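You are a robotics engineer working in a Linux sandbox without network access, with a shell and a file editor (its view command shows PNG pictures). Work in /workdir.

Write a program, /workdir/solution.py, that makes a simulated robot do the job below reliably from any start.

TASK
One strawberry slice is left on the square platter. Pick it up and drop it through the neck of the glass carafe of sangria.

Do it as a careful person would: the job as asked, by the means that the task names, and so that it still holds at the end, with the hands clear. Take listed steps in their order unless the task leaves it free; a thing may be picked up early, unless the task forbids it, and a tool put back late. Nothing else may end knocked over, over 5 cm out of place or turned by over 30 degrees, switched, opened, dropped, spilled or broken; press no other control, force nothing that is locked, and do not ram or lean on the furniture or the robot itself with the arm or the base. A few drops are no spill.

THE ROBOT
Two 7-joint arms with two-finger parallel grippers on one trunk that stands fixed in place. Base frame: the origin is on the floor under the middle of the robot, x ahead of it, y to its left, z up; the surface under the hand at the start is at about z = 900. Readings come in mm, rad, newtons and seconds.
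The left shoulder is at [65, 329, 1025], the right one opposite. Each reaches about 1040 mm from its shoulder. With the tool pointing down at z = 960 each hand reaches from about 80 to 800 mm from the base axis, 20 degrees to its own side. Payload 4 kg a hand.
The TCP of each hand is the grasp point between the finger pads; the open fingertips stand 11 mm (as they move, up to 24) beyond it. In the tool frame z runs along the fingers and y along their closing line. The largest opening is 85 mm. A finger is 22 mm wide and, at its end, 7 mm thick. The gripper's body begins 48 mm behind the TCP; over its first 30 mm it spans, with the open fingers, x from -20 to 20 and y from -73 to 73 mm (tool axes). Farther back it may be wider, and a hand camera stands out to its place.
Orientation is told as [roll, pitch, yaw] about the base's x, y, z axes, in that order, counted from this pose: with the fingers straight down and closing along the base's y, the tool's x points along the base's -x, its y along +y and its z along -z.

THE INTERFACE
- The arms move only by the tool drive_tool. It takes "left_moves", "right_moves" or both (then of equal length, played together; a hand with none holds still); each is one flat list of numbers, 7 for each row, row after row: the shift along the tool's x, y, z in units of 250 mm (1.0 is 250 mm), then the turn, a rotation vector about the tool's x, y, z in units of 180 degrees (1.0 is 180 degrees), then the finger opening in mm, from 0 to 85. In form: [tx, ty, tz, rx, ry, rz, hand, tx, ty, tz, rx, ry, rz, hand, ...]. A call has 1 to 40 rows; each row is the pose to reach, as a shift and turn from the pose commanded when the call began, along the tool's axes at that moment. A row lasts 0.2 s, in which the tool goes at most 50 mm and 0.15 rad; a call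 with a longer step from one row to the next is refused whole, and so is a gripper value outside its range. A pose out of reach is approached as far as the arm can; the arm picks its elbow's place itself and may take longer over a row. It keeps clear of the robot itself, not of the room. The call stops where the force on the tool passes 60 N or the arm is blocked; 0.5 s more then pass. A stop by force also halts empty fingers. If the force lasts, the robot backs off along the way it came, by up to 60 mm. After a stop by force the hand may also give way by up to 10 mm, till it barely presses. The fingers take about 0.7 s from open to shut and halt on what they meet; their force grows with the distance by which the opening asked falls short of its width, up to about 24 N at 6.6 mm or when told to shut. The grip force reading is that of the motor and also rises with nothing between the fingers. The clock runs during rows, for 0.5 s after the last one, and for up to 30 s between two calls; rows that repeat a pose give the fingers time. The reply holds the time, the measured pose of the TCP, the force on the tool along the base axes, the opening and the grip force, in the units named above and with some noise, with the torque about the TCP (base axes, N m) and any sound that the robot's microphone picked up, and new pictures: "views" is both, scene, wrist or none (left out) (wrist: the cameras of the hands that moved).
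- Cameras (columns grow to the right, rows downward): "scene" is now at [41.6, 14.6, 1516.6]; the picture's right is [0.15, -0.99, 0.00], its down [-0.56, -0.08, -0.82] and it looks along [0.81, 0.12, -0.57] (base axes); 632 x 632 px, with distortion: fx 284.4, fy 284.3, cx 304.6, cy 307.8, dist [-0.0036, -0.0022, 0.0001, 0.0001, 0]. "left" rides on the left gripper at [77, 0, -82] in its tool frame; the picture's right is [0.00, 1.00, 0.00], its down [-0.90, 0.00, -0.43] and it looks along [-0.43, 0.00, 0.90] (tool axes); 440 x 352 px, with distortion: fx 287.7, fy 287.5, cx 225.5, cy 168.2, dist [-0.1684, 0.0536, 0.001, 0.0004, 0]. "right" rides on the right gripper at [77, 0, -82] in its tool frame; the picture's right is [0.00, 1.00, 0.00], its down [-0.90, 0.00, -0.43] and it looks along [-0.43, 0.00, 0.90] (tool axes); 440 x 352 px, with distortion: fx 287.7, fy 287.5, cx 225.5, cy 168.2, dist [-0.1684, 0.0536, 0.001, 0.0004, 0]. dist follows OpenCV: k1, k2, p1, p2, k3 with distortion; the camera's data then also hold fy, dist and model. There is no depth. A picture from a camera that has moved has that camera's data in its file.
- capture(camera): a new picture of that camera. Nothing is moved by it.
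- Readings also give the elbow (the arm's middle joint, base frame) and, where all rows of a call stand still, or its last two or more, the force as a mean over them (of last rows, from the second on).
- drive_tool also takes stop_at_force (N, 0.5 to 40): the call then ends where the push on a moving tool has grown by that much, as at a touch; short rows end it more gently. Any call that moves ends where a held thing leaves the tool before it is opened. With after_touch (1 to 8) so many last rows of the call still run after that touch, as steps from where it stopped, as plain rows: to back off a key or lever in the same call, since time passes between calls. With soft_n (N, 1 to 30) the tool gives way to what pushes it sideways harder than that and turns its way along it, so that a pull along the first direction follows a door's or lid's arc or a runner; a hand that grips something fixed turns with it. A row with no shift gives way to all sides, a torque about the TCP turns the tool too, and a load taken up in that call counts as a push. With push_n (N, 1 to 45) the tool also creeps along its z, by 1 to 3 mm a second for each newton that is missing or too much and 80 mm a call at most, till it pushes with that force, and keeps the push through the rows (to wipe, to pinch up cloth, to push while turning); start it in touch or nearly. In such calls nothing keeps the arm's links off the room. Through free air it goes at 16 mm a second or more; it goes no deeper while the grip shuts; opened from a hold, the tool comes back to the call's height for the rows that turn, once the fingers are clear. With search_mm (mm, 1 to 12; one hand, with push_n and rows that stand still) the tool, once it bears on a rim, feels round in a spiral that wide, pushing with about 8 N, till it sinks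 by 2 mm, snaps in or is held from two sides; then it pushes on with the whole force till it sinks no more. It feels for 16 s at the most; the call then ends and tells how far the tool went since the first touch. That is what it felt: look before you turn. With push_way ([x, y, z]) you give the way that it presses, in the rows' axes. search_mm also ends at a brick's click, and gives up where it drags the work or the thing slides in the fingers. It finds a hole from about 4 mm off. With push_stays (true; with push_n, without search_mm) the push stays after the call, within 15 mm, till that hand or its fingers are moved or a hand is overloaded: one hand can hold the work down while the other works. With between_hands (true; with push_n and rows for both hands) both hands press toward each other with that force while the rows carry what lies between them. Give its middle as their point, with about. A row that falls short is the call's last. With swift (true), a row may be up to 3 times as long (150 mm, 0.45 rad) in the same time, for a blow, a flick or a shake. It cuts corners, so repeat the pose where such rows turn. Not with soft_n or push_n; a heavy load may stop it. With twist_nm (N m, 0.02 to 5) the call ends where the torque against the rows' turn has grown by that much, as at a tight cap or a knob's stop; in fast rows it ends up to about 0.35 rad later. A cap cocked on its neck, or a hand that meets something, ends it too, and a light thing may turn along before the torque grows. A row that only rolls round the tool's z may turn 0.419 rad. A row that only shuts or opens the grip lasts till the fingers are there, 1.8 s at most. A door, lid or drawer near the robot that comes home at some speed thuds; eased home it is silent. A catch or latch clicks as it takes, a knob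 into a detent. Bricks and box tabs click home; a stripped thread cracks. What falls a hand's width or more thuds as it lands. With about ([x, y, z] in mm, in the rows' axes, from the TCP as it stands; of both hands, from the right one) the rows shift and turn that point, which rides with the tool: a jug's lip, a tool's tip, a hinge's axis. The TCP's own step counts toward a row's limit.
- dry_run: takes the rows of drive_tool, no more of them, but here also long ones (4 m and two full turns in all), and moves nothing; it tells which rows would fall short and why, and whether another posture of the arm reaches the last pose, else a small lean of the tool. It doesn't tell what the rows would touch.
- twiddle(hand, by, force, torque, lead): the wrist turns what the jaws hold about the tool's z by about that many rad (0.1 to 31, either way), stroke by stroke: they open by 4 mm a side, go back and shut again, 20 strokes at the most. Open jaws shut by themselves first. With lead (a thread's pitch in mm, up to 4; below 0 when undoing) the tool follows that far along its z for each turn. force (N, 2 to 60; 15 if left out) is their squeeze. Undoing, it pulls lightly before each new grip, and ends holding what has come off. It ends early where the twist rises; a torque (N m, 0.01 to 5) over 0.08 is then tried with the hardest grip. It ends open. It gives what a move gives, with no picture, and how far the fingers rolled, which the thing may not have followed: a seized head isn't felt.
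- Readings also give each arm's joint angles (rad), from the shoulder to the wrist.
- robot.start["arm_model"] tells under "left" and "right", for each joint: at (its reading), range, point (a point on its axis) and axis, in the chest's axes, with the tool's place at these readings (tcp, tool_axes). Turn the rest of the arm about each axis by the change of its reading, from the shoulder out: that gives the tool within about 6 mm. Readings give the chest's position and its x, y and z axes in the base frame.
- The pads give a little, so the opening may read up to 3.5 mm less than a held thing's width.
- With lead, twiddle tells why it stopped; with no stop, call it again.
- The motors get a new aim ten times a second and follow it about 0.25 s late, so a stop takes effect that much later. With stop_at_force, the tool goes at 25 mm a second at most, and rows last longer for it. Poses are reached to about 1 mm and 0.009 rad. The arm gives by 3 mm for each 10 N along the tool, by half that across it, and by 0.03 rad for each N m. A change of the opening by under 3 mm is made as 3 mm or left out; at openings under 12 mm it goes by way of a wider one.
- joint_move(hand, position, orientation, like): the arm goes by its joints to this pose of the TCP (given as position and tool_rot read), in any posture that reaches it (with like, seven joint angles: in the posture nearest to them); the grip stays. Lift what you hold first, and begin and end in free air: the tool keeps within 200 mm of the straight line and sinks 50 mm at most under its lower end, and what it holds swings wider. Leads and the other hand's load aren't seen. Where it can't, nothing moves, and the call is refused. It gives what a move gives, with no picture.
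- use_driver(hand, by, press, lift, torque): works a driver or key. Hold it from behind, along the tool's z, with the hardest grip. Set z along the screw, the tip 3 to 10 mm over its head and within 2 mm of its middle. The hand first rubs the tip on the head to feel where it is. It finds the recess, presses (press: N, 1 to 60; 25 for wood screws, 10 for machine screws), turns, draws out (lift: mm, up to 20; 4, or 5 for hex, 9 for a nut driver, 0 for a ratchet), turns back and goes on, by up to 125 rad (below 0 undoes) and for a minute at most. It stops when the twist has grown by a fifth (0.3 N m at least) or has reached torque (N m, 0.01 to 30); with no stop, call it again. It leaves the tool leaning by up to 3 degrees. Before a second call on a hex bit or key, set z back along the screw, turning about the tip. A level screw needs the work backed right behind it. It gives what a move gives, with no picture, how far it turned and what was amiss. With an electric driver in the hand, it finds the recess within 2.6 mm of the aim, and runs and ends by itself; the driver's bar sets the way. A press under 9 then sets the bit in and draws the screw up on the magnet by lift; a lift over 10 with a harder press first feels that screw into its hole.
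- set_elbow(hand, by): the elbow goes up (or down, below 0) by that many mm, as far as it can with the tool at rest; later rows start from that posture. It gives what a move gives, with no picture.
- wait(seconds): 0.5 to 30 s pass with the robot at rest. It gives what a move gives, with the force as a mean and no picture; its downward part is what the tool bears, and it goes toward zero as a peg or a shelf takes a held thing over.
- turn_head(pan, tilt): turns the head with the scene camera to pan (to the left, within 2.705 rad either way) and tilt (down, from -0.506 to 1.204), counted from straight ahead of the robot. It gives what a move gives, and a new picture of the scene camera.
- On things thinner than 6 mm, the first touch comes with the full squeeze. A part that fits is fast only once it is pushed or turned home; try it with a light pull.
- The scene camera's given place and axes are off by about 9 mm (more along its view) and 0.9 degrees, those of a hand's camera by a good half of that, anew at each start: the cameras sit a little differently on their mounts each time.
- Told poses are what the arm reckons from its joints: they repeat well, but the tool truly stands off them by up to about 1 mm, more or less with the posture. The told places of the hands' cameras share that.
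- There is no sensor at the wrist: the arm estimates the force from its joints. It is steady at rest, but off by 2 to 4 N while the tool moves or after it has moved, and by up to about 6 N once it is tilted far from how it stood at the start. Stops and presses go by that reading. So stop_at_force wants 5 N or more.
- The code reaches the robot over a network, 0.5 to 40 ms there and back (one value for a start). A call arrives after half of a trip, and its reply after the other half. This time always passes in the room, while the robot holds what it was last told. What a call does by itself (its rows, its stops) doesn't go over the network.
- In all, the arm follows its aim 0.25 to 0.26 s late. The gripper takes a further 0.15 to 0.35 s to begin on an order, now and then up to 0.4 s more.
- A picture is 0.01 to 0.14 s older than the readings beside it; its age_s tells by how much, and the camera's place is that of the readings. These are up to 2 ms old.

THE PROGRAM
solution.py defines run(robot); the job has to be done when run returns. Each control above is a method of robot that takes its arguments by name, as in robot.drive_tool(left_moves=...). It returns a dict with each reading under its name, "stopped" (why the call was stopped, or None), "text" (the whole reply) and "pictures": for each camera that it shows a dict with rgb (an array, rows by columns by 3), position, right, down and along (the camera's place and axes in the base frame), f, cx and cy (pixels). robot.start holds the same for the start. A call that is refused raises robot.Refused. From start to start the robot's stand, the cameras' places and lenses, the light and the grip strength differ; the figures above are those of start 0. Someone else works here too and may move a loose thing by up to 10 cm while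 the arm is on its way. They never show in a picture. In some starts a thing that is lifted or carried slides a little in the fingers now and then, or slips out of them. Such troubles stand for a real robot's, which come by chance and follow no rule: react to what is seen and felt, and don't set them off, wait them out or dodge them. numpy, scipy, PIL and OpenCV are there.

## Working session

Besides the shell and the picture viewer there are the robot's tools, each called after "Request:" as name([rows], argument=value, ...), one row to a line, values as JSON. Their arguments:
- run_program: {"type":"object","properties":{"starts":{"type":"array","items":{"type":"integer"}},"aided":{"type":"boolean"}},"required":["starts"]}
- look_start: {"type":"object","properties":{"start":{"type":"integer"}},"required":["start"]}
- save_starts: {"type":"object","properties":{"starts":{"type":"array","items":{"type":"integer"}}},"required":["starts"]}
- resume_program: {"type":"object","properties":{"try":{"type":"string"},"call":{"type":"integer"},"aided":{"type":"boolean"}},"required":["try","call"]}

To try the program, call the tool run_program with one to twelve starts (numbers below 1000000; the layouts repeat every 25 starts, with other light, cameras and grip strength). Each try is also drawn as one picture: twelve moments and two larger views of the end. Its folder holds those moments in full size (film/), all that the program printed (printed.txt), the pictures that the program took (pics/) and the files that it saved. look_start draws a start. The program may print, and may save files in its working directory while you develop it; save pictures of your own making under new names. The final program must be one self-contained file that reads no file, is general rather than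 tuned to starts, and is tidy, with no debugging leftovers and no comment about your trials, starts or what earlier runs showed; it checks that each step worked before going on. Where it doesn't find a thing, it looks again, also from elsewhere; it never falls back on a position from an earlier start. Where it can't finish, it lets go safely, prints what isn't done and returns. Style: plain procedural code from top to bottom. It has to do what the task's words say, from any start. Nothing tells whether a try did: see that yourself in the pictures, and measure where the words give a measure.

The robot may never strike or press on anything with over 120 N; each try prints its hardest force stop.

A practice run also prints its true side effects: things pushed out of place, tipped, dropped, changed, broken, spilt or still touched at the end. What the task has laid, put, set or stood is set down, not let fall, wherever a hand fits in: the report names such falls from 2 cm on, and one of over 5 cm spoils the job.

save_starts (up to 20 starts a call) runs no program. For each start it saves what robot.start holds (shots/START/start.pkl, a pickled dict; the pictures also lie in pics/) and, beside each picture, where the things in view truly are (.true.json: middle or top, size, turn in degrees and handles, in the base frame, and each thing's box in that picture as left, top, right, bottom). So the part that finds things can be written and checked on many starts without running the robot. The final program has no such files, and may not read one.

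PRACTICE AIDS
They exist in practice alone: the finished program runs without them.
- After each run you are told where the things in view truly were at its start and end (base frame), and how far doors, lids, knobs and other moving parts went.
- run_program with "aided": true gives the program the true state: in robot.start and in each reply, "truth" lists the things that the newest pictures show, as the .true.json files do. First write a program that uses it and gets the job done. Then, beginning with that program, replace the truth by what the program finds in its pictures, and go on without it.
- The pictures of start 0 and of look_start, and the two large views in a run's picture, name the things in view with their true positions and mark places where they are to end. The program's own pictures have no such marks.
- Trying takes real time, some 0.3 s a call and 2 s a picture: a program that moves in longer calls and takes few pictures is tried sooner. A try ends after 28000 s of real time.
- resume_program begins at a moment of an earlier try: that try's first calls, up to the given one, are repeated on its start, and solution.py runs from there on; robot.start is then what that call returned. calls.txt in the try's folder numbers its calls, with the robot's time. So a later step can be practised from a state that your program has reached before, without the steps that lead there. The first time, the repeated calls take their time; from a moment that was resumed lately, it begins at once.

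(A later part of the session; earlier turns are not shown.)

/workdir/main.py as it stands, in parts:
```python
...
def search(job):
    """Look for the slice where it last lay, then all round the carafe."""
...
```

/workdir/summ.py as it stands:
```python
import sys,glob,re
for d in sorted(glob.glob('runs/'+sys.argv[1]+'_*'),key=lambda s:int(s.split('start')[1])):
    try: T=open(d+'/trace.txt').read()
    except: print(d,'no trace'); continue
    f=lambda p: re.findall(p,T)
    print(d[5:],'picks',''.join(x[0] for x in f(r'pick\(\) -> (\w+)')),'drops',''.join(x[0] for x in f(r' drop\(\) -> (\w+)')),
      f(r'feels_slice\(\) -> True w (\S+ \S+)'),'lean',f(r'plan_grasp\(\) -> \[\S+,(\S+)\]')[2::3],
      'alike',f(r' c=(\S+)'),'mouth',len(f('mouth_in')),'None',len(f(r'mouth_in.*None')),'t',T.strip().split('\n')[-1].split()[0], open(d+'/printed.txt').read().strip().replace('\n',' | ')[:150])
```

Request:
run_program(starts=[43,44,45,46,47,48,49,50,51,52,53,54], aided=true)

```text
start 43: the program ran to its end; ended at 870 s after 753 calls; force stops 0; side effects: none; picture: runs/021_start43/film.png
truly, at the start (base frame, mm): strawberry slice middle [420.0, -52.0, 911.0], turned -90.0 degrees; sangria carafe middle [660.0, -50.0, 1009.0], turned -90.0 degrees; red wine bottle middle [604.0, 270.0, 1049.0], turned -102.0 degrees; brandy cap middle [725.0, -324.0, 1126.0], turned -137.0 degrees; square platter middle [420.0, -50.0, 914.0], turned -90.0 degrees; wooden spoon middle [552.0, 550.0, 908.0], turned 92.0 degrees; brandy bottle middle [725.0, -324.0, 1017.0], turned -137.0 degrees; apple wedge middle [700.0, 510.0, 911.0], turned 0.0 degrees; orange slice middle [664.0, 567.0, 909.0], turned 75.0 degrees; garnish dish middle [700.0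, 550.0, 916.0], turned -90.0 degrees
truly, at the end (base frame, mm): strawberry slice middle [508.0, -39.0, 913.0], turned -108.0 degrees; sangria carafe middle [660.0, -50.0, 1009.0], turned -90.0 degrees; red wine bottle middle [604.0, 270.0, 1049.0], turned -102.0 degrees; brandy cap middle [725.0, -324.0, 1126.0], turned -137.0 degrees; brandy bottle middle [725.0, -324.0, 1017.0], turned -137.0 degrees; wooden spoon middle [552.0, 550.0, 908.0], turned 92.0 degrees; strawberry slice middle [662.0, -16.0, 1021.0], turned -87.0 degrees; square platter middle [420.0, -50.0, 914.0], turned -90.0 degrees; apple wedge middle [700.0, 510.0, 911.0], turned 0.0 degrees; orange slice middle [664.0, 567.0, 909.0], turned 75.0 degrees; garnish dish middle [700.0, 550.0, 916.0], turned -90.0 degrees
truly, parts that move: serving drawer slides from 0 (shut) to 400 (open) mm: 0 at the start, 0 to 0 on the way, 0 at the end; corkscrew worm turns from 0 (shut) to 90 (open) degrees: -0 at the start, -0 to -0 on the way, -0 at the end; corkscrew lever turns from 0 (shut) to 130 (open) degrees: 0 at the start, 0 to 0 on the way, 0 at the end
inject 4 0.32
Not done: the slice was not seen to go into the carafe, as the slice is not to be seen on the platter or the counter.

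start 44: the program ran to its end; ended at 250 s after 222 calls; force stops 0; side effects: none; picture: runs/021_start44/film.png
truly, at the start (base frame, mm): strawberry slice middle [420.0, -2.0, 911.0], turned -90.0 degrees; sangria carafe middle [660.0, 0.0, 1009.0], turned -90.0 degrees; red wine bottle middle [604.0, 320.0, 1049.0], turned -102.0 degrees; brandy cap middle [725.0, -274.0, 1126.0], turned -137.0 degrees; brandy bottle middle [725.0, -274.0, 1017.0], turned -137.0 degrees; wooden spoon middle [552.0, 600.0, 908.0], turned 92.0 degrees; square platter middle [420.0, 0.0, 914.0], turned -90.0 degrees
truly, at the end (base frame, mm): strawberry slice middle [685.0, 30.0, 1024.0], turned -142.0 degrees; sangria carafe middle [660.0, 0.0, 1009.0], turned -90.0 degrees; strawberry slice middle [665.0, -7.0, 1036.0], turned 117.0 degrees; orange slice middle [659.0, 10.0, 1029.0], turned -52.0 degrees; red wine bottle middle [604.0, 320.0, 1049.0], turned -102.0 degrees; brandy cap middle [725.0, -274.0, 1126.0], turned -137.0 degrees; square platter middle [420.0, 0.0, 914.0], turned -90.0 degrees; brandy bottle middle [725.0, -274.0, 1017.0], turned -137.0 degrees; wooden spoon middle [552.0, 600.0, 908.0], turned 92.0 degrees
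truly, parts that move: serving drawer slides from 0 (shut) to 400 (open) mm: 0 at the start, 0 to 0 on the way, 0 at the end
inject 3 0.62
Done: the slice is in the carafe.

start 45: the program ran to its end; ended at 230 s after 175 calls; force stops 0; side effects: none; picture: runs/021_start45/film.png
truly, at the start (base frame, mm): strawberry slice middle [420.0, -52.0, 911.0], turned -90.0 degrees; sangria carafe middle [660.0, -50.0, 1009.0], turned -90.0 degrees; red wine bottle middle [604.0, 270.0, 1049.0], turned -102.0 degrees; brandy cap middle [725.0, -324.0, 1126.0], turned -137.0 degrees; square platter middle [420.0, -50.0, 914.0], turned -90.0 degrees; wooden spoon middle [552.0, 550.0, 908.0], turned 92.0 degrees; brandy bottle middle [725.0, -324.0, 1017.0], turned -137.0 degrees; apple wedge middle [700.0, 510.0, 911.0], turned 0.0 degrees; orange slice middle [664.0, 567.0, 909.0], turned 75.0 degrees; garnish dish middle [700.0, 550.0, 916.0], turned -90.0 degrees
truly, at the end (base frame, mm): strawberry slice middle [561.0, -50.0, 915.0], turned 171.0 degrees; sangria carafe middle [660.0, -50.0, 1009.0], turned -90.0 degrees; red wine bottle middle [604.0, 270.0, 1049.0], turned -102.0 degrees; brandy cap middle [725.0, -324.0, 1126.0], turned -137.0 degrees; brandy bottle middle [725.0, -324.0, 1017.0], turned -137.0 degrees; wooden spoon middle [552.0, 550.0, 908.0], turned 92.0 degrees; strawberry slice middle [662.0, -16.0, 1021.0], turned -87.0 degrees; square platter middle [420.0, -50.0, 914.0], turned -90.0 degrees; apple wedge middle [700.0, 510.0, 911.0], turned 0.0 degrees; orange slice middle [664.0, 567.0, 909.0], turned 75.0 degrees; garnish dish middle [700.0, 550.0, 916.0], turned -90.0 degrees
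truly, parts that move: serving drawer slides from 0 (shut) to 400 (open) mm: 0 at the start, 0 to 0 on the way, 0 at the end
inject 4 0.61
Not done: the slice was not seen to go into the carafe, as the slice is not to be seen on the platter or the counter.

start 46: the program ran to its end; ended at 247 s after 210 calls; force stops 0; side effects: none; picture: runs/021_start46/film.png
truly, at the start (base frame, mm): strawberry slice middle [420.0, -2.0, 911.0], turned -90.0 degrees; sangria carafe middle [660.0, 0.0, 1009.0], turned -90.0 degrees; red wine bottle middle [604.0, 320.0, 1049.0], turned -102.0 degrees; brandy cap middle [725.0, -274.0, 1126.0], turned -137.0 degrees; brandy bottle middle [725.0, -274.0, 1017.0], turned -137.0 degrees; wooden spoon middle [552.0, 600.0, 908.0], turned 92.0 degrees; square platter middle [420.0, 0.0, 914.0], turned -90.0 degrees
truly, at the end (base frame, mm): strawberry slice middle [667.0, 5.0, 1050.0], turned -149.0 degrees; sangria carafe middle [660.0, 0.0, 1009.0], turned -90.0 degrees; strawberry slice middle [657.0, 2.0, 1043.0], turned 28.0 degrees; strawberry slice middle [665.0, -7.0, 1036.0], turned 117.0 degrees; orange slice middle [659.0, 10.0, 1029.0], turned -52.0 degrees; strawberry slice middle [662.0, 35.0, 1021.0], turned -87.0 degrees; red wine bottle middle [604.0, 320.0, 1049.0], turned -102.0 degrees; brandy cap middle [725.0, -274.0, 1126.0], turned -137.0 degrees; square platter middle [420.0, 0.0, 914.0], turned -90.0 degrees; brandy bottle middle [725.0, -274.0, 1017.0], turned -137.0 degrees; wooden spoon middle [552.0, 600.0, 908.0], turned 92.0 degrees
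truly, parts that move: serving drawer slides from 0 (shut) to 400 (open) mm: 0 at the start, 0 to 0 on the way, 0 at the end
inject 3 0.39
Done: the slice is in the carafe.

start 47: the program ran to its end; ended at 177 s after 155 calls; force stops 0; side effects: none; picture: runs/021_start47/film.png
truly, at the start (base frame, mm): strawberry slice middle [420.0, -52.0, 911.0], turned -90.0 degrees; sangria carafe middle [660.0, -50.0, 1009.0], turned -90.0 degrees; red wine bottle middle [604.0, 270.0, 1049.0], turned -102.0 degrees; brandy cap middle [725.0, -324.0, 1126.0], turned -137.0 degrees; square platter middle [420.0, -50.0, 914.0], turned -90.0 degrees; wooden spoon middle [552.0, 550.0, 908.0], turned 92.0 degrees; brandy bottle middle [725.0, -324.0, 1017.0], turned -137.0 degrees; apple wedge middle [700.0, 510.0, 911.0], turned 0.0 degrees; orange slice middle [664.0, 567.0, 909.0], turned 75.0 degrees; garnish dish middle [700.0, 550.0, 916.0], turned -90.0 degrees
truly, at the end (base frame, mm): strawberry slice middle [666.0, -42.0, 1050.0], turned 24.0 degrees; sangria carafe middle [660.0, -50.0, 1009.0], turned -90.0 degrees; strawberry slice middle [657.0, -47.0, 1043.0], turned 26.0 degrees; strawberry slice middle [665.0, -56.0, 1036.0], turned 117.0 degrees; orange slice middle [658.0, -40.0, 1029.0], turned -52.0 degrees; apple wedge middle [693.0, -38.0, 1012.0], turned 46.0 degrees; red wine bottle middle [604.0, 270.0, 1049.0], turned -102.0 degrees; brandy cap middle [725.0, -324.0, 1126.0], turned -137.0 degrees; square platter middle [420.0, -50.0, 914.0], turned -90.0 degrees; brandy bottle middle [725.0, -324.0, 1017.0], turned -137.0 degrees; wooden spoon middle [552.0, 550.0, 908.0], turned 92.0 degrees; apple wedge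 middle [700.0, 510.0, 911.0], turned 0.0 degrees; orange slice middle [664.0, 567.0, 909.0], turned 75.0 degrees; garnish dish middle [700.0, 550.0, 916.0], turned -90.0 degrees; serving drawer middle [476.0, 15.0, 761.0], slid to 0.0 (shut 0.0, open 400.0)
truly, parts that move: serving drawer slides from 0 (shut) to 400 (open) mm: 0 at the start, 0 to 0 on the way, 0 at the end; corkscrew worm turns from 0 (shut) to 90 (open) degrees: -0 at the start, -0 to -0 on the way, -0 at the end; corkscrew lever turns from 0 (shut) to 130 (open) degrees: 0 at the start, 0 to 0 on the way, 0 at the end
inject 3 0.95
Done: the slice is in the carafe.

start 48: the program ran to its end; ended at 244 s after 211 calls; force stops 0; side effects: none; picture: runs/021_start48/film.png
truly, at the start (base frame, mm): strawberry slice middle [420.0, -2.0, 911.0], turned -90.0 degrees; sangria carafe middle [660.0, 0.0, 1009.0], turned -90.0 degrees; red wine bottle middle [604.0, 320.0, 1049.0], turned -102.0 degrees; brandy cap middle [725.0, -274.0, 1126.0], turned -137.0 degrees; brandy bottle middle [725.0, -274.0, 1017.0], turned -137.0 degrees; wooden spoon middle [552.0, 600.0, 908.0], turned 92.0 degrees; square platter middle [420.0, 0.0, 914.0], turned -90.0 degrees
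truly, at the end (base frame, mm): strawberry slice middle [656.0, 3.0, 1050.0], turned -156.0 degrees; sangria carafe middle [660.0, 0.0, 1009.0], turned -90.0 degrees; strawberry slice middle [656.0, 1.0, 1043.0], turned 27.0 degrees; strawberry slice middle [665.0, -7.0, 1036.0], turned 118.0 degrees; orange slice middle [658.0, 10.0, 1029.0], turned -52.0 degrees; strawberry slice middle [662.0, 35.0, 1021.0], turned -87.0 degrees; apple wedge middle [693.0, 12.0, 1012.0], turned 46.0 degrees; red wine bottle middle [604.0, 320.0, 1049.0], turned -102.0 degrees; brandy cap middle [725.0, -274.0, 1126.0], turned -137.0 degrees; square platter middle [420.0, 0.0, 914.0], turned -90.0 degrees; brandy bottle middle [725.0, -274.0, 1017.0], turned -137.0 degrees; wooden spoon middle [552.0, 600.0, 908.0], turned 92.0 degrees
truly, parts that move: serving drawer slides from 0 (shut) to 400 (open) mm: 0 at the start, 0 to 0 on the way, 0 at the end
inject 4 0.83
Done: the slice is in the carafe.

start 49: the program ran to its end; ended at 238 s after 207 calls; force stops 0; side effects: none; picture: runs/021_start49/film.png
truly, at the start (base frame, mm): strawberry slice middle [420.0, -2.0, 911.0], turned -90.0 degrees; sangria carafe middle [660.0, 0.0, 1009.0], turned -90.0 degrees; red wine bottle middle [604.0, 320.0, 1049.0], turned -102.0 degrees; brandy cap middle [725.0, -274.0, 1126.0], turned -137.0 degrees; brandy bottle middle [725.0, -274.0, 1017.0], turned -137.0 degrees; wooden spoon middle [552.0, 600.0, 908.0], turned 92.0 degrees; square platter middle [420.0, 0.0, 914.0], turned -90.0 degrees
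truly, at the end (base frame, mm): strawberry slice middle [660.0, 3.0, 1050.0], turned 28.0 degrees; sangria carafe middle [660.0, 0.0, 1009.0], turned -90.0 degrees; strawberry slice middle [657.0, 1.0, 1043.0], turned 28.0 degrees; strawberry slice middle [665.0, -7.0, 1036.0], turned 118.0 degrees; orange slice middle [659.0, 10.0, 1029.0], turned -52.0 degrees; strawberry slice middle [662.0, 35.0, 1021.0], turned -87.0 degrees; apple wedge middle [693.0, 12.0, 1012.0], turned 46.0 degrees; red wine bottle middle [604.0, 320.0, 1049.0], turned -102.0 degrees; brandy cap middle [725.0, -274.0, 1126.0], turned -137.0 degrees; square platter middle [420.0, 0.0, 914.0], turned -90.0 degrees; brandy bottle middle [725.0, -274.0, 1017.0], turned -137.0 degrees; wooden spoon middle [552.0, 600.0, 908.0], turned 92.0 degrees
truly, parts that move: serving drawer slides from 0 (shut) to 400 (open) mm: 0 at the start, 0 to 0 on the way, 0 at the end; corkscrew worm turns from 0 (shut) to 90 (open) degrees: -0 at the start, -0 to -0 on the way, -0 at the end; corkscrew lever turns from 0 (shut) to 130 (open) degrees: 0 at the start, 0 to 0 on the way, 0 at the end
inject 4 0.14
Done: the slice is in the carafe.

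start 50: the program ran to its end; ended at 237 s after 207 calls; force stops 0; side effects: none; picture: runs/021_start50/film.png
truly, at the start (base frame, mm): strawberry slice middle [420.0, 48.0, 911.0], turned -90.0 degrees; sangria carafe middle [660.0, 50.0, 1009.0], turned -90.0 degrees; red wine bottle middle [604.0, 370.0, 1049.0], turned -102.0 degrees; square platter middle [420.0, 50.0, 914.0], turned -90.0 degrees; brandy cap middle [725.0, -224.0, 1126.0], turned -137.0 degrees; brandy bottle middle [725.0, -224.0, 1017.0], turned -137.0 degrees; wooden spoon middle [552.0, 650.0, 908.0], turned 92.0 degrees; serving drawer middle [476.0, 115.0, 761.0], slid to 0.0 (shut 0.0, open 400.0)
truly, at the end (base frame, mm): strawberry slice middle [685.0, 80.0, 1024.0], turned -154.0 degrees; sangria carafe middle [660.0, 50.0, 1009.0], turned -90.0 degrees; strawberry slice middle [657.0, 53.0, 1043.0], turned 29.0 degrees; strawberry slice middle [665.0, 44.0, 1036.0], turned 118.0 degrees; orange slice middle [658.0, 60.0, 1028.0], turned -52.0 degrees; red wine bottle middle [604.0, 370.0, 1049.0], turned -102.0 degrees; brandy cap middle [725.0, -224.0, 1126.0], turned -137.0 degrees; square platter middle [420.0, 50.0, 914.0], turned -90.0 degrees; brandy bottle middle [725.0, -224.0, 1017.0], turned -137.0 degrees; wooden spoon middle [552.0, 650.0, 908.0], turned 92.0 degrees; serving drawer middle [476.0, 115.0, 761.0], slid to 0.0 (shut 0.0, open 400.0)
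truly, parts that move: serving drawer slides from 0 (shut) to 400 (open) mm: 0 at the start, 0 to 0 on the way, 0 at the end
inject 3 0.22
Done: the slice is in the carafe.

start 51: the program ran to its end; ended at 172 s after 152 calls; force stops 0; side effects: none; picture: runs/021_start51/film.png
truly, at the start (base frame, mm): strawberry slice middle [420.0, -52.0, 911.0], turned -90.0 degrees; sangria carafe middle [660.0, -50.0, 1009.0], turned -90.0 degrees; red wine bottle middle [604.0, 270.0, 1049.0], turned -102.0 degrees; brandy cap middle [725.0, -324.0, 1126.0], turned -137.0 degrees; square platter middle [420.0, -50.0, 914.0], turned -90.0 degrees; wooden spoon middle [552.0, 550.0, 908.0], turned 92.0 degrees; brandy bottle middle [725.0, -324.0, 1017.0], turned -137.0 degrees; apple wedge middle [700.0, 510.0, 911.0], turned 0.0 degrees; orange slice middle [664.0, 567.0, 909.0], turned 75.0 degrees; garnish dish middle [700.0, 550.0, 916.0], turned -90.0 degrees
truly, at the end (base frame, mm): strawberry slice middle [663.0, -47.0, 1050.0], turned 24.0 degrees; sangria carafe middle [660.0, -50.0, 1009.0], turned -90.0 degrees; strawberry slice middle [657.0, -49.0, 1043.0], turned 28.0 degrees; strawberry slice middle [665.0, -57.0, 1036.0], turned 117.0 degrees; orange slice middle [659.0, -40.0, 1029.0], turned -52.0 degrees; apple wedge middle [693.0, -38.0, 1012.0], turned 46.0 degrees; red wine bottle middle [604.0, 270.0, 1049.0], turned -102.0 degrees; brandy cap middle [725.0, -324.0, 1126.0], turned -137.0 degrees; square platter middle [420.0, -50.0, 914.0], turned -90.0 degrees; brandy bottle middle [725.0, -324.0, 1017.0], turned -137.0 degrees; wooden spoon middle [552.0, 550.0, 908.0], turned 92.0 degrees; apple wedge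 middle [700.0, 510.0, 911.0], turned 0.0 degrees; orange slice middle [664.0, 567.0, 909.0], turned 75.0 degrees; garnish dish middle [700.0, 550.0, 916.0], turned -90.0 degrees; serving drawer middle [476.0, 15.0, 761.0], slid to 0.0 (shut 0.0, open 400.0)
truly, parts that move: serving drawer slides from 0 (shut) to 400 (open) mm: 0 at the start, 0 to 0 on the way, 0 at the end
inject 3 0.74
Done: the slice is in the carafe.

start 52: the program ran to its end; ended at 471 s after 411 calls; force stops 0; side effects: none; picture: runs/021_start52/film.png
truly, at the start (base frame, mm): strawberry slice middle [420.0, -2.0, 911.0], turned -90.0 degrees; sangria carafe middle [660.0, 0.0, 1009.0], turned -90.0 degrees; red wine bottle middle [604.0, 320.0, 1049.0], turned -102.0 degrees; brandy cap middle [725.0, -274.0, 1126.0], turned -137.0 degrees; brandy bottle middle [725.0, -274.0, 1017.0], turned -137.0 degrees; wooden spoon middle [552.0, 600.0, 908.0], turned 92.0 degrees; square platter middle [420.0, 0.0, 914.0], turned -90.0 degrees
truly, at the end (base frame, mm): strawberry slice middle [511.0, -9.0, 914.0], turned -137.0 degrees; sangria carafe middle [660.0, 0.0, 1009.0], turned -90.0 degrees; brandy cap middle [725.0, -274.0, 1126.0], turned -137.0 degrees; red wine bottle middle [604.0, 320.0, 1049.0], turned -102.0 degrees; brandy bottle middle [725.0, -274.0, 1017.0], turned -137.0 degrees; strawberry slice middle [662.0, 34.0, 1021.0], turned -87.0 degrees; wooden spoon middle [552.0, 600.0, 908.0], turned 92.0 degrees; square platter middle [420.0, 0.0, 914.0], turned -90.0 degrees
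truly, parts that move: serving drawer slides from 0 (shut) to 400 (open) mm: 0 at the start, 0 to 0 on the way, 0 at the end; corkscrew worm turns from 0 (shut) to 90 (open) degrees: -0 at the start, -0 to -0 on the way, -0 at the end
inject 4 0.5
Not done: the slice was not seen to go into the carafe, as the slice is not to be seen on the platter or the counter.

start 53: the program ran to its end; ended at 242 s after 213 calls; force stops 0; side effects: none; picture: runs/021_start53/film.png
truly, at the start (base frame, mm): strawberry slice middle [420.0, 48.0, 911.0], turned -90.0 degrees; sangria carafe middle [660.0, 50.0, 1009.0], turned -90.0 degrees; red wine bottle middle [604.0, 370.0, 1049.0], turned -102.0 degrees; square platter middle [420.0, 50.0, 914.0], turned -90.0 degrees; brandy cap middle [725.0, -224.0, 1126.0], turned -137.0 degrees; brandy bottle middle [725.0, -224.0, 1017.0], turned -137.0 degrees; wooden spoon middle [552.0, 650.0, 908.0], turned 92.0 degrees; serving drawer middle [476.0, 115.0, 761.0], slid to 0.0 (shut 0.0, open 400.0)
truly, at the end (base frame, mm): strawberry slice middle [663.0, 55.0, 1050.0], turned -146.0 degrees; sangria carafe middle [660.0, 50.0, 1009.0], turned -90.0 degrees; strawberry slice middle [656.0, 52.0, 1043.0], turned 27.0 degrees; strawberry slice middle [665.0, 43.0, 1036.0], turned 117.0 degrees; orange slice middle [658.0, 60.0, 1029.0], turned -52.0 degrees; strawberry slice middle [662.0, 84.0, 1021.0], turned -87.0 degrees; red wine bottle middle [604.0, 370.0, 1049.0], turned -102.0 degrees; brandy cap middle [725.0, -224.0, 1126.0], turned -137.0 degrees; square platter middle [420.0, 50.0, 914.0], turned -90.0 degrees; brandy bottle middle [725.0, -224.0, 1017.0], turned -137.0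 degrees; wooden spoon middle [552.0, 650.0, 908.0], turned 92.0 degrees; serving drawer middle [476.0, 115.0, 761.0], slid to 0.0 (shut 0.0, open 400.0)
truly, parts that move: serving drawer slides from 0 (shut) to 400 (open) mm: 0 at the start, 0 to 0 on the way, 0 at the end
inject 3 0.82
Done: the slice is in the carafe.

start 54: the program ran to its end; ended at 253 s after 218 calls; force stops 0; side effects: none; picture: runs/021_start54/film.png
truly, at the start (base frame, mm): strawberry slice middle [420.0, -52.0, 911.0], turned -90.0 degrees; sangria carafe middle [660.0, -50.0, 1009.0], turned -90.0 degrees; red wine bottle middle [604.0, 270.0, 1049.0], turned -102.0 degrees; brandy cap middle [725.0, -324.0, 1126.0], turned -137.0 degrees; square platter middle [420.0, -50.0, 914.0], turned -90.0 degrees; wooden spoon middle [552.0, 550.0, 908.0], turned 92.0 degrees; brandy bottle middle [725.0, -324.0, 1017.0], turned -137.0 degrees; apple wedge middle [700.0, 510.0, 911.0], turned 0.0 degrees; orange slice middle [664.0, 567.0, 909.0], turned 75.0 degrees; garnish dish middle [700.0, 550.0, 916.0], turned -90.0 degrees
truly, at the end (base frame, mm): strawberry slice middle [688.0, -12.0, 1021.0], turned 135.0 degrees; sangria carafe middle [660.0, -50.0, 1009.0], turned -90.0 degrees; strawberry slice middle [665.0, -57.0, 1036.0], turned 118.0 degrees; orange slice middle [658.0, -40.0, 1029.0], turned -52.0 degrees; strawberry slice middle [691.0, -88.0, 1013.0], turned -56.0 degrees; red wine bottle middle [604.0, 270.0, 1049.0], turned -102.0 degrees; brandy cap middle [725.0, -324.0, 1126.0], turned -137.0 degrees; square platter middle [420.0, -50.0, 914.0], turned -90.0 degrees; brandy bottle middle [725.0, -324.0, 1017.0], turned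 -137.0 degrees; wooden spoon middle [552.0, 550.0, 908.0], turned 92.0 degrees; apple wedge middle [700.0, 510.0, 911.0], turned 0.0 degrees; orange slice middle [664.0, 567.0, 909.0], turned 75.0 degrees; serving drawer middle [476.0, 15.0, 761.0], slid to 0.0 (shut 0.0, open 400.0); garnish dish middle [700.0, 550.0, 916.0], turned -90.0 degrees
truly, parts that move: serving drawer slides from 0 (shut) to 400 (open) mm: 0 at the start, 0 to 0 on the way, 0 at the end
inject 3 0.41
Done: the slice is in the carafe.
```

```bash
cd /workdir && python3 summ.py 021 | cut -c1-200; for s in 43 52; do echo == $s; awk '/drop\(\) ->/{f=1} f' runs/021_start$s/trace.txt | grep -v -E "feels_slice|camera_offset|loose_slice|search|between" | sed -E "s/, \('sangr.*//; s/ q\[[^]]*\]//" | cut -c1-170 | head -62; done
```

```text
021_start43 picks TFFFF drops F ['22.39 22.2'] lean ['0', '0', '0', '0', '0'] alike ['-0.28'] mouth 7 None 0 t 870.4 inject 4 0.32 | Not done: the slice was not seen to go into the carafe, as the slic
021_start44 picks TT drops FT ['22.37 22.4', '22.90 22.7'] lean ['0', '0'] alike ['0.63', '-0.07'] mouth 3 None 0 t 250.0 inject 3 0.62 | Done: the slice is in the carafe.
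021_start45 picks TFF drops F ['22.61 22.4'] lean ['0'] alike ['-0.13'] mouth 5 None 0 t 230.0 inject 4 0.61 | Not done: the slice was not seen to go into the carafe, as the slice is not to be seen on
021_start46 picks TT drops FT ['23.20 23.2', '23.31 23.2'] lean ['0', '0'] alike ['0.78', '0.01'] mouth 3 None 0 t 247.5 inject 3 0.39 | Done: the slice is in the carafe.
021_start47 picks TT drops FT ['23.24 23.1', '22.33 22.4'] lean ['0', '0'] alike ['0.96', '-0.03'] mouth 3 None 0 t 177.1 inject 3 0.95 | Done: the slice is in the carafe.
021_start48 picks TT drops FT ['22.48 22.8', '23.07 22.8'] lean ['0', '0'] alike ['-0.20', '0.95', '0.30'] mouth 7 None 0 t 244.1 inject 4 0.83 | Done: the slice is in the carafe.
021_start49 picks TT drops FT ['23.18 23.2', '20.41 20.4'] lean ['0', '0.50'] alike ['-0.36', '0.88', '0.06'] mouth 7 None 0 t 238.1 inject 4 0.14 | Done: the slice is in the carafe.
021_start50 picks TT drops FT ['23.39 23.2', '22.64 22.4'] lean ['0', '0'] alike ['0.81', '0.24'] mouth 3 None 0 t 236.6 inject 3 0.22 | Done: the slice is in the carafe.
021_start51 picks TT drops FT ['22.59 22.4', '22.63 22.8'] lean ['0', '0'] alike ['0.92', '0.15'] mouth 3 None 0 t 171.8 inject 3 0.74 | Done: the slice is in the carafe.
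021_start52 picks TFF drops F ['22.65 22.4'] lean ['0', '0.50', '0'] alike ['-0.32'] mouth 5 None 0 t 471.3 inject 4 0.5 | Not done: the slice was not seen to go into the carafe, as the slice is not t
021_start53 picks TT drops FT ['23.18 23.1', '22.35 22.5'] lean ['0', '0'] alike ['0.79', '0.31'] mouth 3 None 0 t 242.2 inject 3 0.82 | Done: the slice is in the carafe.
021_start54 picks TT drops FT ['23.01 22.7', '23.17 23.2', '23.17 23.2'] lean ['0', '0'] alike ['0.60', '-0.01'] mouth 3 None 0 t 252.5 inject 3 0.41 | Done: the slice is in the carafe.
== 43
 130.4 drop() -> False 
 133.1 drive([339.0, -111.4, 1189.0] M 30) -> None [338.6, -111.6, 1187.6] 
 133.8 look() -> . [('straw', [511.0, -38.0, 914.0], 20)
 133.8 slices_in([420.3, -46.9, 914.0] 360 1.00) -> [{top=[514.9, -37.2, 914.0] width=23.42 pale=0.29 heading=0.93 on_platter=True}] 
 136.5 drive([620.4, -69.0, 1189.0] M 30) -> None [620.8, -69.4, 1189.0] 
 137.3 look() -> . [('straw', [511.0, -38.0, 914.0], 20)
 137.3 mouth_in([660.0, -50.5, 0.0] 110) -> [661.0, -50.0, 0.0] 
 138.7 plan_grasp() -> [0.93,0] 
 140.0 drive([503.4, -44.7, 1189.0] M 30) -> None [502.7, -45.7, 1190.6] 
 142.0 drive([514.9, -37.2, 1002.0] M 30) -> None [515.6, -38.2, 1001.3] 
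 142.7 look() -> . [('straw', [511.0, -38.0, 914.0], 20)
 144.4 look() -> . [('straw', [511.0, -38.0, 914.0], 20)
 144.4 slices_in([514.9, -37.2, 914.0] 55 0.50) -> [{top=[512.9, -35.3, 914.0] width=21.96 pale=0.43 heading=1.35 on_platter=True}] 
 144.4 plan_grasp() -> [1.35,0] 
 145.8 drive([512.9, -35.3, 967.0] M 30) -> None [513.4, -35.4, 966.9] 
 146.5 look() -> . [('straw', [511.0, -38.0, 914.0], 20)
 148.3 look() -> . [('straw', [511.0, -38.0, 914.0], 20)
 148.3 slices_in([512.9, -35.3, 914.0] 55 0.50) -> [{top=[512.6, -35.0, 914.0] width=23.03 pale=0.41 heading=1.40 on_platter=False},{top=[541.2, 9.6, 914.0] width=26.65 p
 148.3 plan_grasp() -> [1.40,0] 
 149.1 drive([512.6, -35.0, 957.0] M 30) -> None [511.5, -34.5, 956.8] 
 150.6 drive([512.6, -35.0, 940.0] M 4) -> None [514.1, -35.6, 943.5] 
 152.0 drive([512.6, -35.0, 910.0] M 2) -> None [513.6, -35.7, 943.5] stopped in row 4 (right hand): the force on the tool changed by as much as was ask
 152.0 touch_down([512.6, -35.0, 932.0] M) -> 920.39 
 152.7 drive([513.6, -35.7, 945.8] M 30) -> None [514.0, -36.0, 944.7] 
 153.4 look() -> . [('straw', [511.0, -38.0, 914.0], 20)
 153.4 slices_in([512.6, -35.0, 927.4] 55 0.50) -> [{top=[514.2, -26.0, 927.4] width=20.26 pale=0.40 heading=1.44 on_platter=False}] 
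 154.2 drive([514.0, -35.5, 970.1] M 30) -> None [513.6, -35.4, 970.3] 
 154.9 drive([514.2, -26.0, 970.4] M 30) -> None [514.5, -25.5, 969.6] 
 156.5 drive([514.2, -26.0, 953.4] M 4) -> None [514.2, -26.7, 953.7] 
 158.7 drive([514.2, -26.0, 910.0] M 2) -> None [514.1, -26.4, 943.9] stopped in row 9 (right hand): the force on the tool changed by as much as was a
 158.7 touch_down([514.2, -26.0, 945.4] M) -> 920.88 
 159.5 drive([514.1, -26.4, 946.2] M 30) -> None [514.4, -26.4, 945.5] 
 160.2 look() -> . [('straw', [511.0, -38.0, 914.0], 20)
 160.2 slices_in([514.2, -26.0, 927.9] 55 0.50) -> [{top=[514.1, -24.5, 927.9] width=19.51 pale=0.35 heading=1.49 on_platter=False}] 
 295.3 close_gently() -> False 
 296.9 drive([514.5, -25.9, 990.8] M 10) -> None [514.2, -26.2, 991.4] 
 298.9 drive([514.6, -25.8, 1015.8] M 30) -> None [514.9, -26.2, 1016.8] 
 301.3 drive([503.4, -44.7, 1189.0] M 30) -> None [503.4, -44.5, 1188.9] 
 301.3 pick() -> False 
 303.1 drive([339.0, -111.4, 1189.0] M 30) -> None [338.8, -111.5, 1188.8] 
 303.8 look() -> . [('straw', [510.0, -39.0, 913.0], 18)
 303.8 slices_in([420.3, -46.9, 914.0] 360 1.00) -> [{top=[513.7, -37.7, 914.0] width=23.29 pale=0.26 heading=0.98 on_platter=True}] 
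 306.5 drive([621.4, -68.5, 1189.0] M 30) -> None [621.3, -68.6, 1188.0] 
 307.3 look() -> . [('straw', [510.0, -39.0, 913.0], 18)
 307.3 mouth_in([661.0, -50.0, 0.0] 110) -> [660.5, -51.0, 0.0] 
 308.5 plan_grasp() -> [0.98,0] 
 310.1 drive([502.1, -45.2, 1189.0] M 30) -> None [502.2, -44.7, 1189.5] 
 312.0 drive([513.7, -37.7, 1002.0] M 30) -> None [513.7, -37.6, 1002.0] 
 312.7 look() -> . [('straw', [510.0, -39.0, 913.0], 18)
 312.7 slices_in([513.7, -37.7, 914.0] 55 0.50) -> [{top=[511.5, -36.2, 914.0] width=22.06 pale=0.43 heading=1.38 on_platter=True}] 
 312.7 plan_grasp() -> [1.38,0] 
 314.1 drive([511.5, -36.2, 967.0] M 30) -> None [511.4, -36.4, 967.3] 
 314.8 look() -> . [('straw', [510.0, -39.0, 913.0], 18)
 314.8 slices_in([511.5, -36.2, 914.0] 55 0.50) -> [{top=[511.1, -35.4, 914.0] width=23.04 pale=0.42 heading=1.38 on_platter=False},{top=[541.5, 9.2, 914.0] width=22.99 p
 314.8 plan_grasp() -> [1.38,0] 
 315.6 drive([511.1, -35.4, 957.0] M 30) -> None [510.9, -35.2, 956.9] 
 317.6 drive([511.1, -35.4, 940.0] M 4) -> None [511.0, -35.0, 942.5] stopped in row 5 (right hand): the force on the tool changed by as much as was ask
 317.6 touch_down([511.1, -35.4, 932.0] M) -> 919.45 
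 318.4 drive([511.0, -35.0, 944.8] M 30) -> None [511.3, -35.3, 944.6] 
 319.1 look() -> . [('straw', [510.0, -39.0, 913.0], 18)
 319.1 slices_in([511.1, -35.4, 926.4] 55 0.50) -> [{top=[512.9, -26.9, 926.4] width=20.61 pale=0.41 heading=1.46 on_platter=False}] 
 319.8 drive([511.1, -35.1, 969.5] M 30) -> None [510.8, -34.7, 970.3] 
== 52
 117.0 drop() -> False 
 119.8 drive([343.0, -67.2, 1189.0] M 30) -> None [342.9, -66.5, 1188.2] 
 120.5 look() -> . [('straw', [513.0, -11.0, 914.0], 21)
 120.5 slices_in([418.5, 4.0, 914.0] 360 1.00) -> [{top=[515.1, -6.9, 914.0] width=24.56 pale=0.36 heading=-2.80 on_platter=False}] 
 123.4 drive([621.8, -17.8, 1189.0] M 30) -> None [621.4, -16.7, 1188.8] 
 124.1 look() -> . [('straw', [513.0, -11.0, 914.0], 21)
 124.1 mouth_in([660.0, 3.5, 0.0] 110) -> [659.0, 0.5, 0.0] 
 125.8 plan_grasp() -> [0.34,0.50] 
 127.1 drive([504.0, -14.9, 1189.0] M 30) -> None [504.9, -15.4, 1189.1] 
 129.2 drive([482.2, -18.6, 995.9] M 30) -> None [481.6, -18.4, 995.9] 
 129.9 look() -> . [('straw', [513.0, -11.0, 914.0], 21)
 131.5 look() -> . [('straw', [513.0, -11.0, 914.0], 21)
 131.5 slices_in([515.1, -6.9, 914.0] 55 0.50) -> [{top=[515.2, -7.8, 914.0] width=24.07 pale=0.47 heading=-2.57 on_platter=False}] 
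 131.5 plan_grasp() -> [0.57,0.50] 
 132.5 drive([499.9, -17.6, 965.2] M 30) -> None [499.3, -17.7, 965.0] 
 133.2 look() -> . [('straw', [513.0, -11.0, 914.0], 21)
 135.0 look() -> . [('straw', [513.0, -11.0, 914.0], 21)
 135.0 slices_in([515.2, -7.8, 914.0] 55 0.50) -> [{top=[514.8, -7.6, 914.0] width=23.83 pale=0.46 heading=-2.53 on_platter=False}] 
 135.0 plan_grasp() -> [0.61,0.50] 
 135.8 drive([503.8, -15.2, 956.4] M 30) -> None [504.2, -15.3, 956.0] 
 137.3 drive([513.6, -8.4, 942.5] M 4) -> None [513.8, -9.0, 942.6] 
 138.6 drive([513.6, -8.4, 910.0] M 2) -> None [513.5, -9.0, 941.1] stopped in row 4 (right hand): the force on the tool changed by as much as was asked;
 138.6 touch_down([513.6, -8.4, 934.5] M) -> 915.64 
 139.4 drive([513.5, -9.0, 943.4] M 30) -> None [513.6, -7.9, 943.5] 
 140.1 look() -> . [('straw', [513.0, -11.0, 914.0], 21)
 140.1 slices_in([514.8, -7.6, 922.6] 55 0.50) -> [{top=[517.9, -6.0, 922.6] width=22.38 pale=0.47 heading=-2.72 on_platter=False}] 
 281.1 close_gently() -> False 
 282.6 drive([496.0, -20.2, 982.9] M 10) -> None [495.8, -20.7, 982.7] 
 284.5 drive([486.2, -27.0, 1004.8] M 30) -> None [485.9, -27.2, 1005.3] 
 286.4 drive([504.0, -14.9, 1189.0] M 30) -> None [504.6, -14.3, 1189.2] 
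 286.4 pick() -> False 
 288.2 drive([343.0, -67.2, 1189.0] M 30) -> None [343.0, -67.0, 1188.6] 
 288.9 look() -> . [('straw', [511.0, -9.0, 914.0], 20)
 288.9 slices_in([418.5, 4.0, 914.0] 360 1.00) -> [{top=[512.8, -5.9, 914.0] width=24.00 pale=0.35 heading=-2.73 on_platter=False}] 
 291.6 drive([620.8, -20.7, 1189.0] M 30) -> None [620.4, -19.9, 1189.2] 
 292.3 look() -> . [('straw', [511.0, -9.0, 914.0], 20)
 292.3 mouth_in([659.0, 0.5, 0.0] 110) -> [658.0, 0.5, 0.0] 
 293.6 plan_grasp() -> [0.41,0.50] 
 295.0 drive([501.7, -13.9, 1189.0] M 30) -> None [501.5, -14.4, 1188.8] 
 297.1 drive([480.8, -19.8, 995.9] M 30) -> None [480.3, -19.6, 995.9] 
 297.8 look() -> . [('straw', [511.0, -9.0, 914.0], 20)
 297.8 slices_in([512.8, -5.9, 914.0] 55 0.50) -> [{top=[512.6, -6.7, 914.0] width=23.15 pale=0.45 heading=-2.40 on_platter=False}] 
 297.8 plan_grasp() -> [0.74,0.50] 
 298.9 drive([499.3, -19.0, 965.2] M 30) -> None [498.1, -19.0, 964.6] 
 299.7 look() -> . [('straw', [511.0, -9.0, 914.0], 20)
 299.7 slices_in([512.6, -6.7, 914.0] 55 0.50) -> [{top=[512.5, -6.0, 914.0] width=23.11 pale=0.44 heading=0.81 on_platter=False}] 
 299.7 plan_grasp() -> [1.07,0] 
 301.2 drive([512.5, -6.0, 957.0] M 30) -> None [512.9, -6.8, 956.0] 
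 302.8 drive([512.5, -6.0, 940.0] M 4) -> None [512.6, -5.3, 943.4] 
 304.0 drive([512.5, -6.0, 910.0] M 2) -> None [512.3, -5.1, 943.4] stopped in row 4 (right hand): the force on the tool changed by as much as was asked
 304.0 touch_down([512.5, -6.0, 932.0] M) -> 920.26 
 304.8 drive([512.3, -5.1, 945.7] M 30) -> None [512.6, -5.3, 944.5] 
 305.5 look() -> . [('straw', [511.0, -9.0, 914.0], 20)
 305.5 slices_in([512.5, -6.0, 927.3] 55 0.50) -> [{top=[517.7, 3.3, 927.3] width=20.48 pale=0.33 heading=1.07 on_platter=False}] 
 306.2 drive([512.5, -4.8, 969.9] M 30) -> None [512.1, -4.9, 970.0] 
 307.0 drive([517.7, 3.3, 970.3] M 30) -> None [518.1, 3.1, 969.3] 
 308.5 drive([517.7, 3.3, 953.3] M 4) -> None [517.6, 3.9, 954.8] 
 310.6 drive([517.7, 3.3, 910.0] M 2) -> None [517.8, 3.5, 945.7] stopped in row 8 (right hand): the force on the tool changed by as much as was asked; t
 310.6 touch_down([517.7, 3.3, 945.3] M) -> 922.68 
 311.4 drive([517.8, 3.5, 948.0] M 30) -> None [516.7, 3.3, 947.8] 
 312.1 look() -> . [('straw', [511.0, -9.0, 914.0], 20)
 312.1 slices_in([517.7, 3.3, 929.7] 55 0.50) -> [{top=[519.0, 5.9, 929.7] width=19.71 pale=0.38 heading=1.12 on_platter=False}] 
```

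```bash
cd /workdir && python3 - <<'EOF'
import glob,re,collections
for d in sorted(glob.glob('runs/01[4-8]_*')+glob.glob('runs/02[01]_*')):
    try: L=open(d+'/trace.txt').read().split('\n')
    except: continue
    out=[];z=None
    for l in L:
        m=re.search(r"drive\(.*-> None \[([^\]]*)\]",l)
        if m: z=eval(m.group(1))[2]
        m=re.search(r"look\(\) -> \. \[\('straw', \[([^\]]*)\], (\d+)\)",l)
        if m:
            p=eval(m.group(1))
            if p[2]>1100 and z: out.append(f"{z-p[2]:.0f}/{m.group(2)}")
    print(d[-7:].replace('start','').strip('_'),' '.join(out),end=' | ')
print()
g=[float(x) for d in glob.glob('runs/019_*')+glob.glob('runs/020_*')+glob.glob('runs/017_*') for x in re.findall(r"touch_down.*-> (\S+)",open(d+'/trace.txt').read())]
print(min(g),max(g))
EOF
```

```text
11  | 12  | 11 18/37 18/37 19/37 19/37 19/37 | 14 20/37 20/36 21/37 20/36 20/36 | 15 19/36 18/36 19/36 19/36 19/36 | 16 19/37 20/37 19/37 18/37 18/37 | 17 19/37 20/37 20/37 20/37 19/37 | 18 20/36 20/37 19/36 20/36 20/36 | 19 19/37 19/37 19/37 20/37 19/37 | 20 20/36 21/36 21/36 20/36 20/36 | 21 20/37 19/36 20/37 20/36 20/36 | 22 21/37 21/36 22/37 21/37 21/37 | 23 19/37 20/37 20/37 20/37 19/37 | 24 20/37 20/37 19/36 19/37 19/37 | 5 20/36 19/36 20/36 19/36 19/36 | 8 19/37 19/37 20/37 19/37 19/37 | 25 19/36 19/36 20/37 19/36 19/36 | 26 19/37 19/37 18/37 19/37 19/37 | 27 19/37 | 28 18/145 17/145 18/145 17/145 17/145 | 29 19/36 20/36 20/36 20/36 20/36 | 30 20/37 20/36 20/37 19/36 19/36 | 31 21/37 20/37 21/37 20/37 20/37 | 32 19/37 24/170 24/170 24/170 23/170 23/170 | 33 20/36 20/37 20/36 20/36 20/36 | 34 20/37 19/37 19/37 19/37 19/37 | 35 19/37 18/37 19/37 19/37 19/37 | 36 20/37 20/37 20/37 20/37 20/37 20/37 | 37 20/37 19/36 20/37 19/37 19/37 | 38 19/37 18/37 18/37 19/37 19/37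 18/37 18/37 | 39 20/37 20/37 19/37 20/37 19/37 20/37 20/37 | 40 20/37 21/36 20/37 19/37 20/36 20/36 20/36 20/36 | 41 20/37 19/36 20/36 20/37 19/37 19/37 19/36 19/37 | 42 19/37 19/37 18/37 18/37 19/37 19/37 | 43 20/36 | 44 20/36 19/37 20/37 20/37 20/37 | 45 20/37 | 46 19/37 19/37 19/37 18/37 18/37 | 47 19/145 18/146 19/145 19/145 19/145 | 48 20/36 24/141 25/141 25/141 25/141 24/141 | 49 20/37 20/165 20/165 22/165 21/165 21/165 | 50 20/37 21/37 20/36 20/37 20/37 | 51 19/146 19/146 17/145 18/146 18/146 | 52 19/37 | 53 20/36 19/37 19/37 19/37 19/37 | 54 20/36 20/37 20/36 20/36 20/36 | 
905.77 908.59
```

```bash
cd /workdir && cat main.py trailer.py > solution.py
```

```text
(no output)
```

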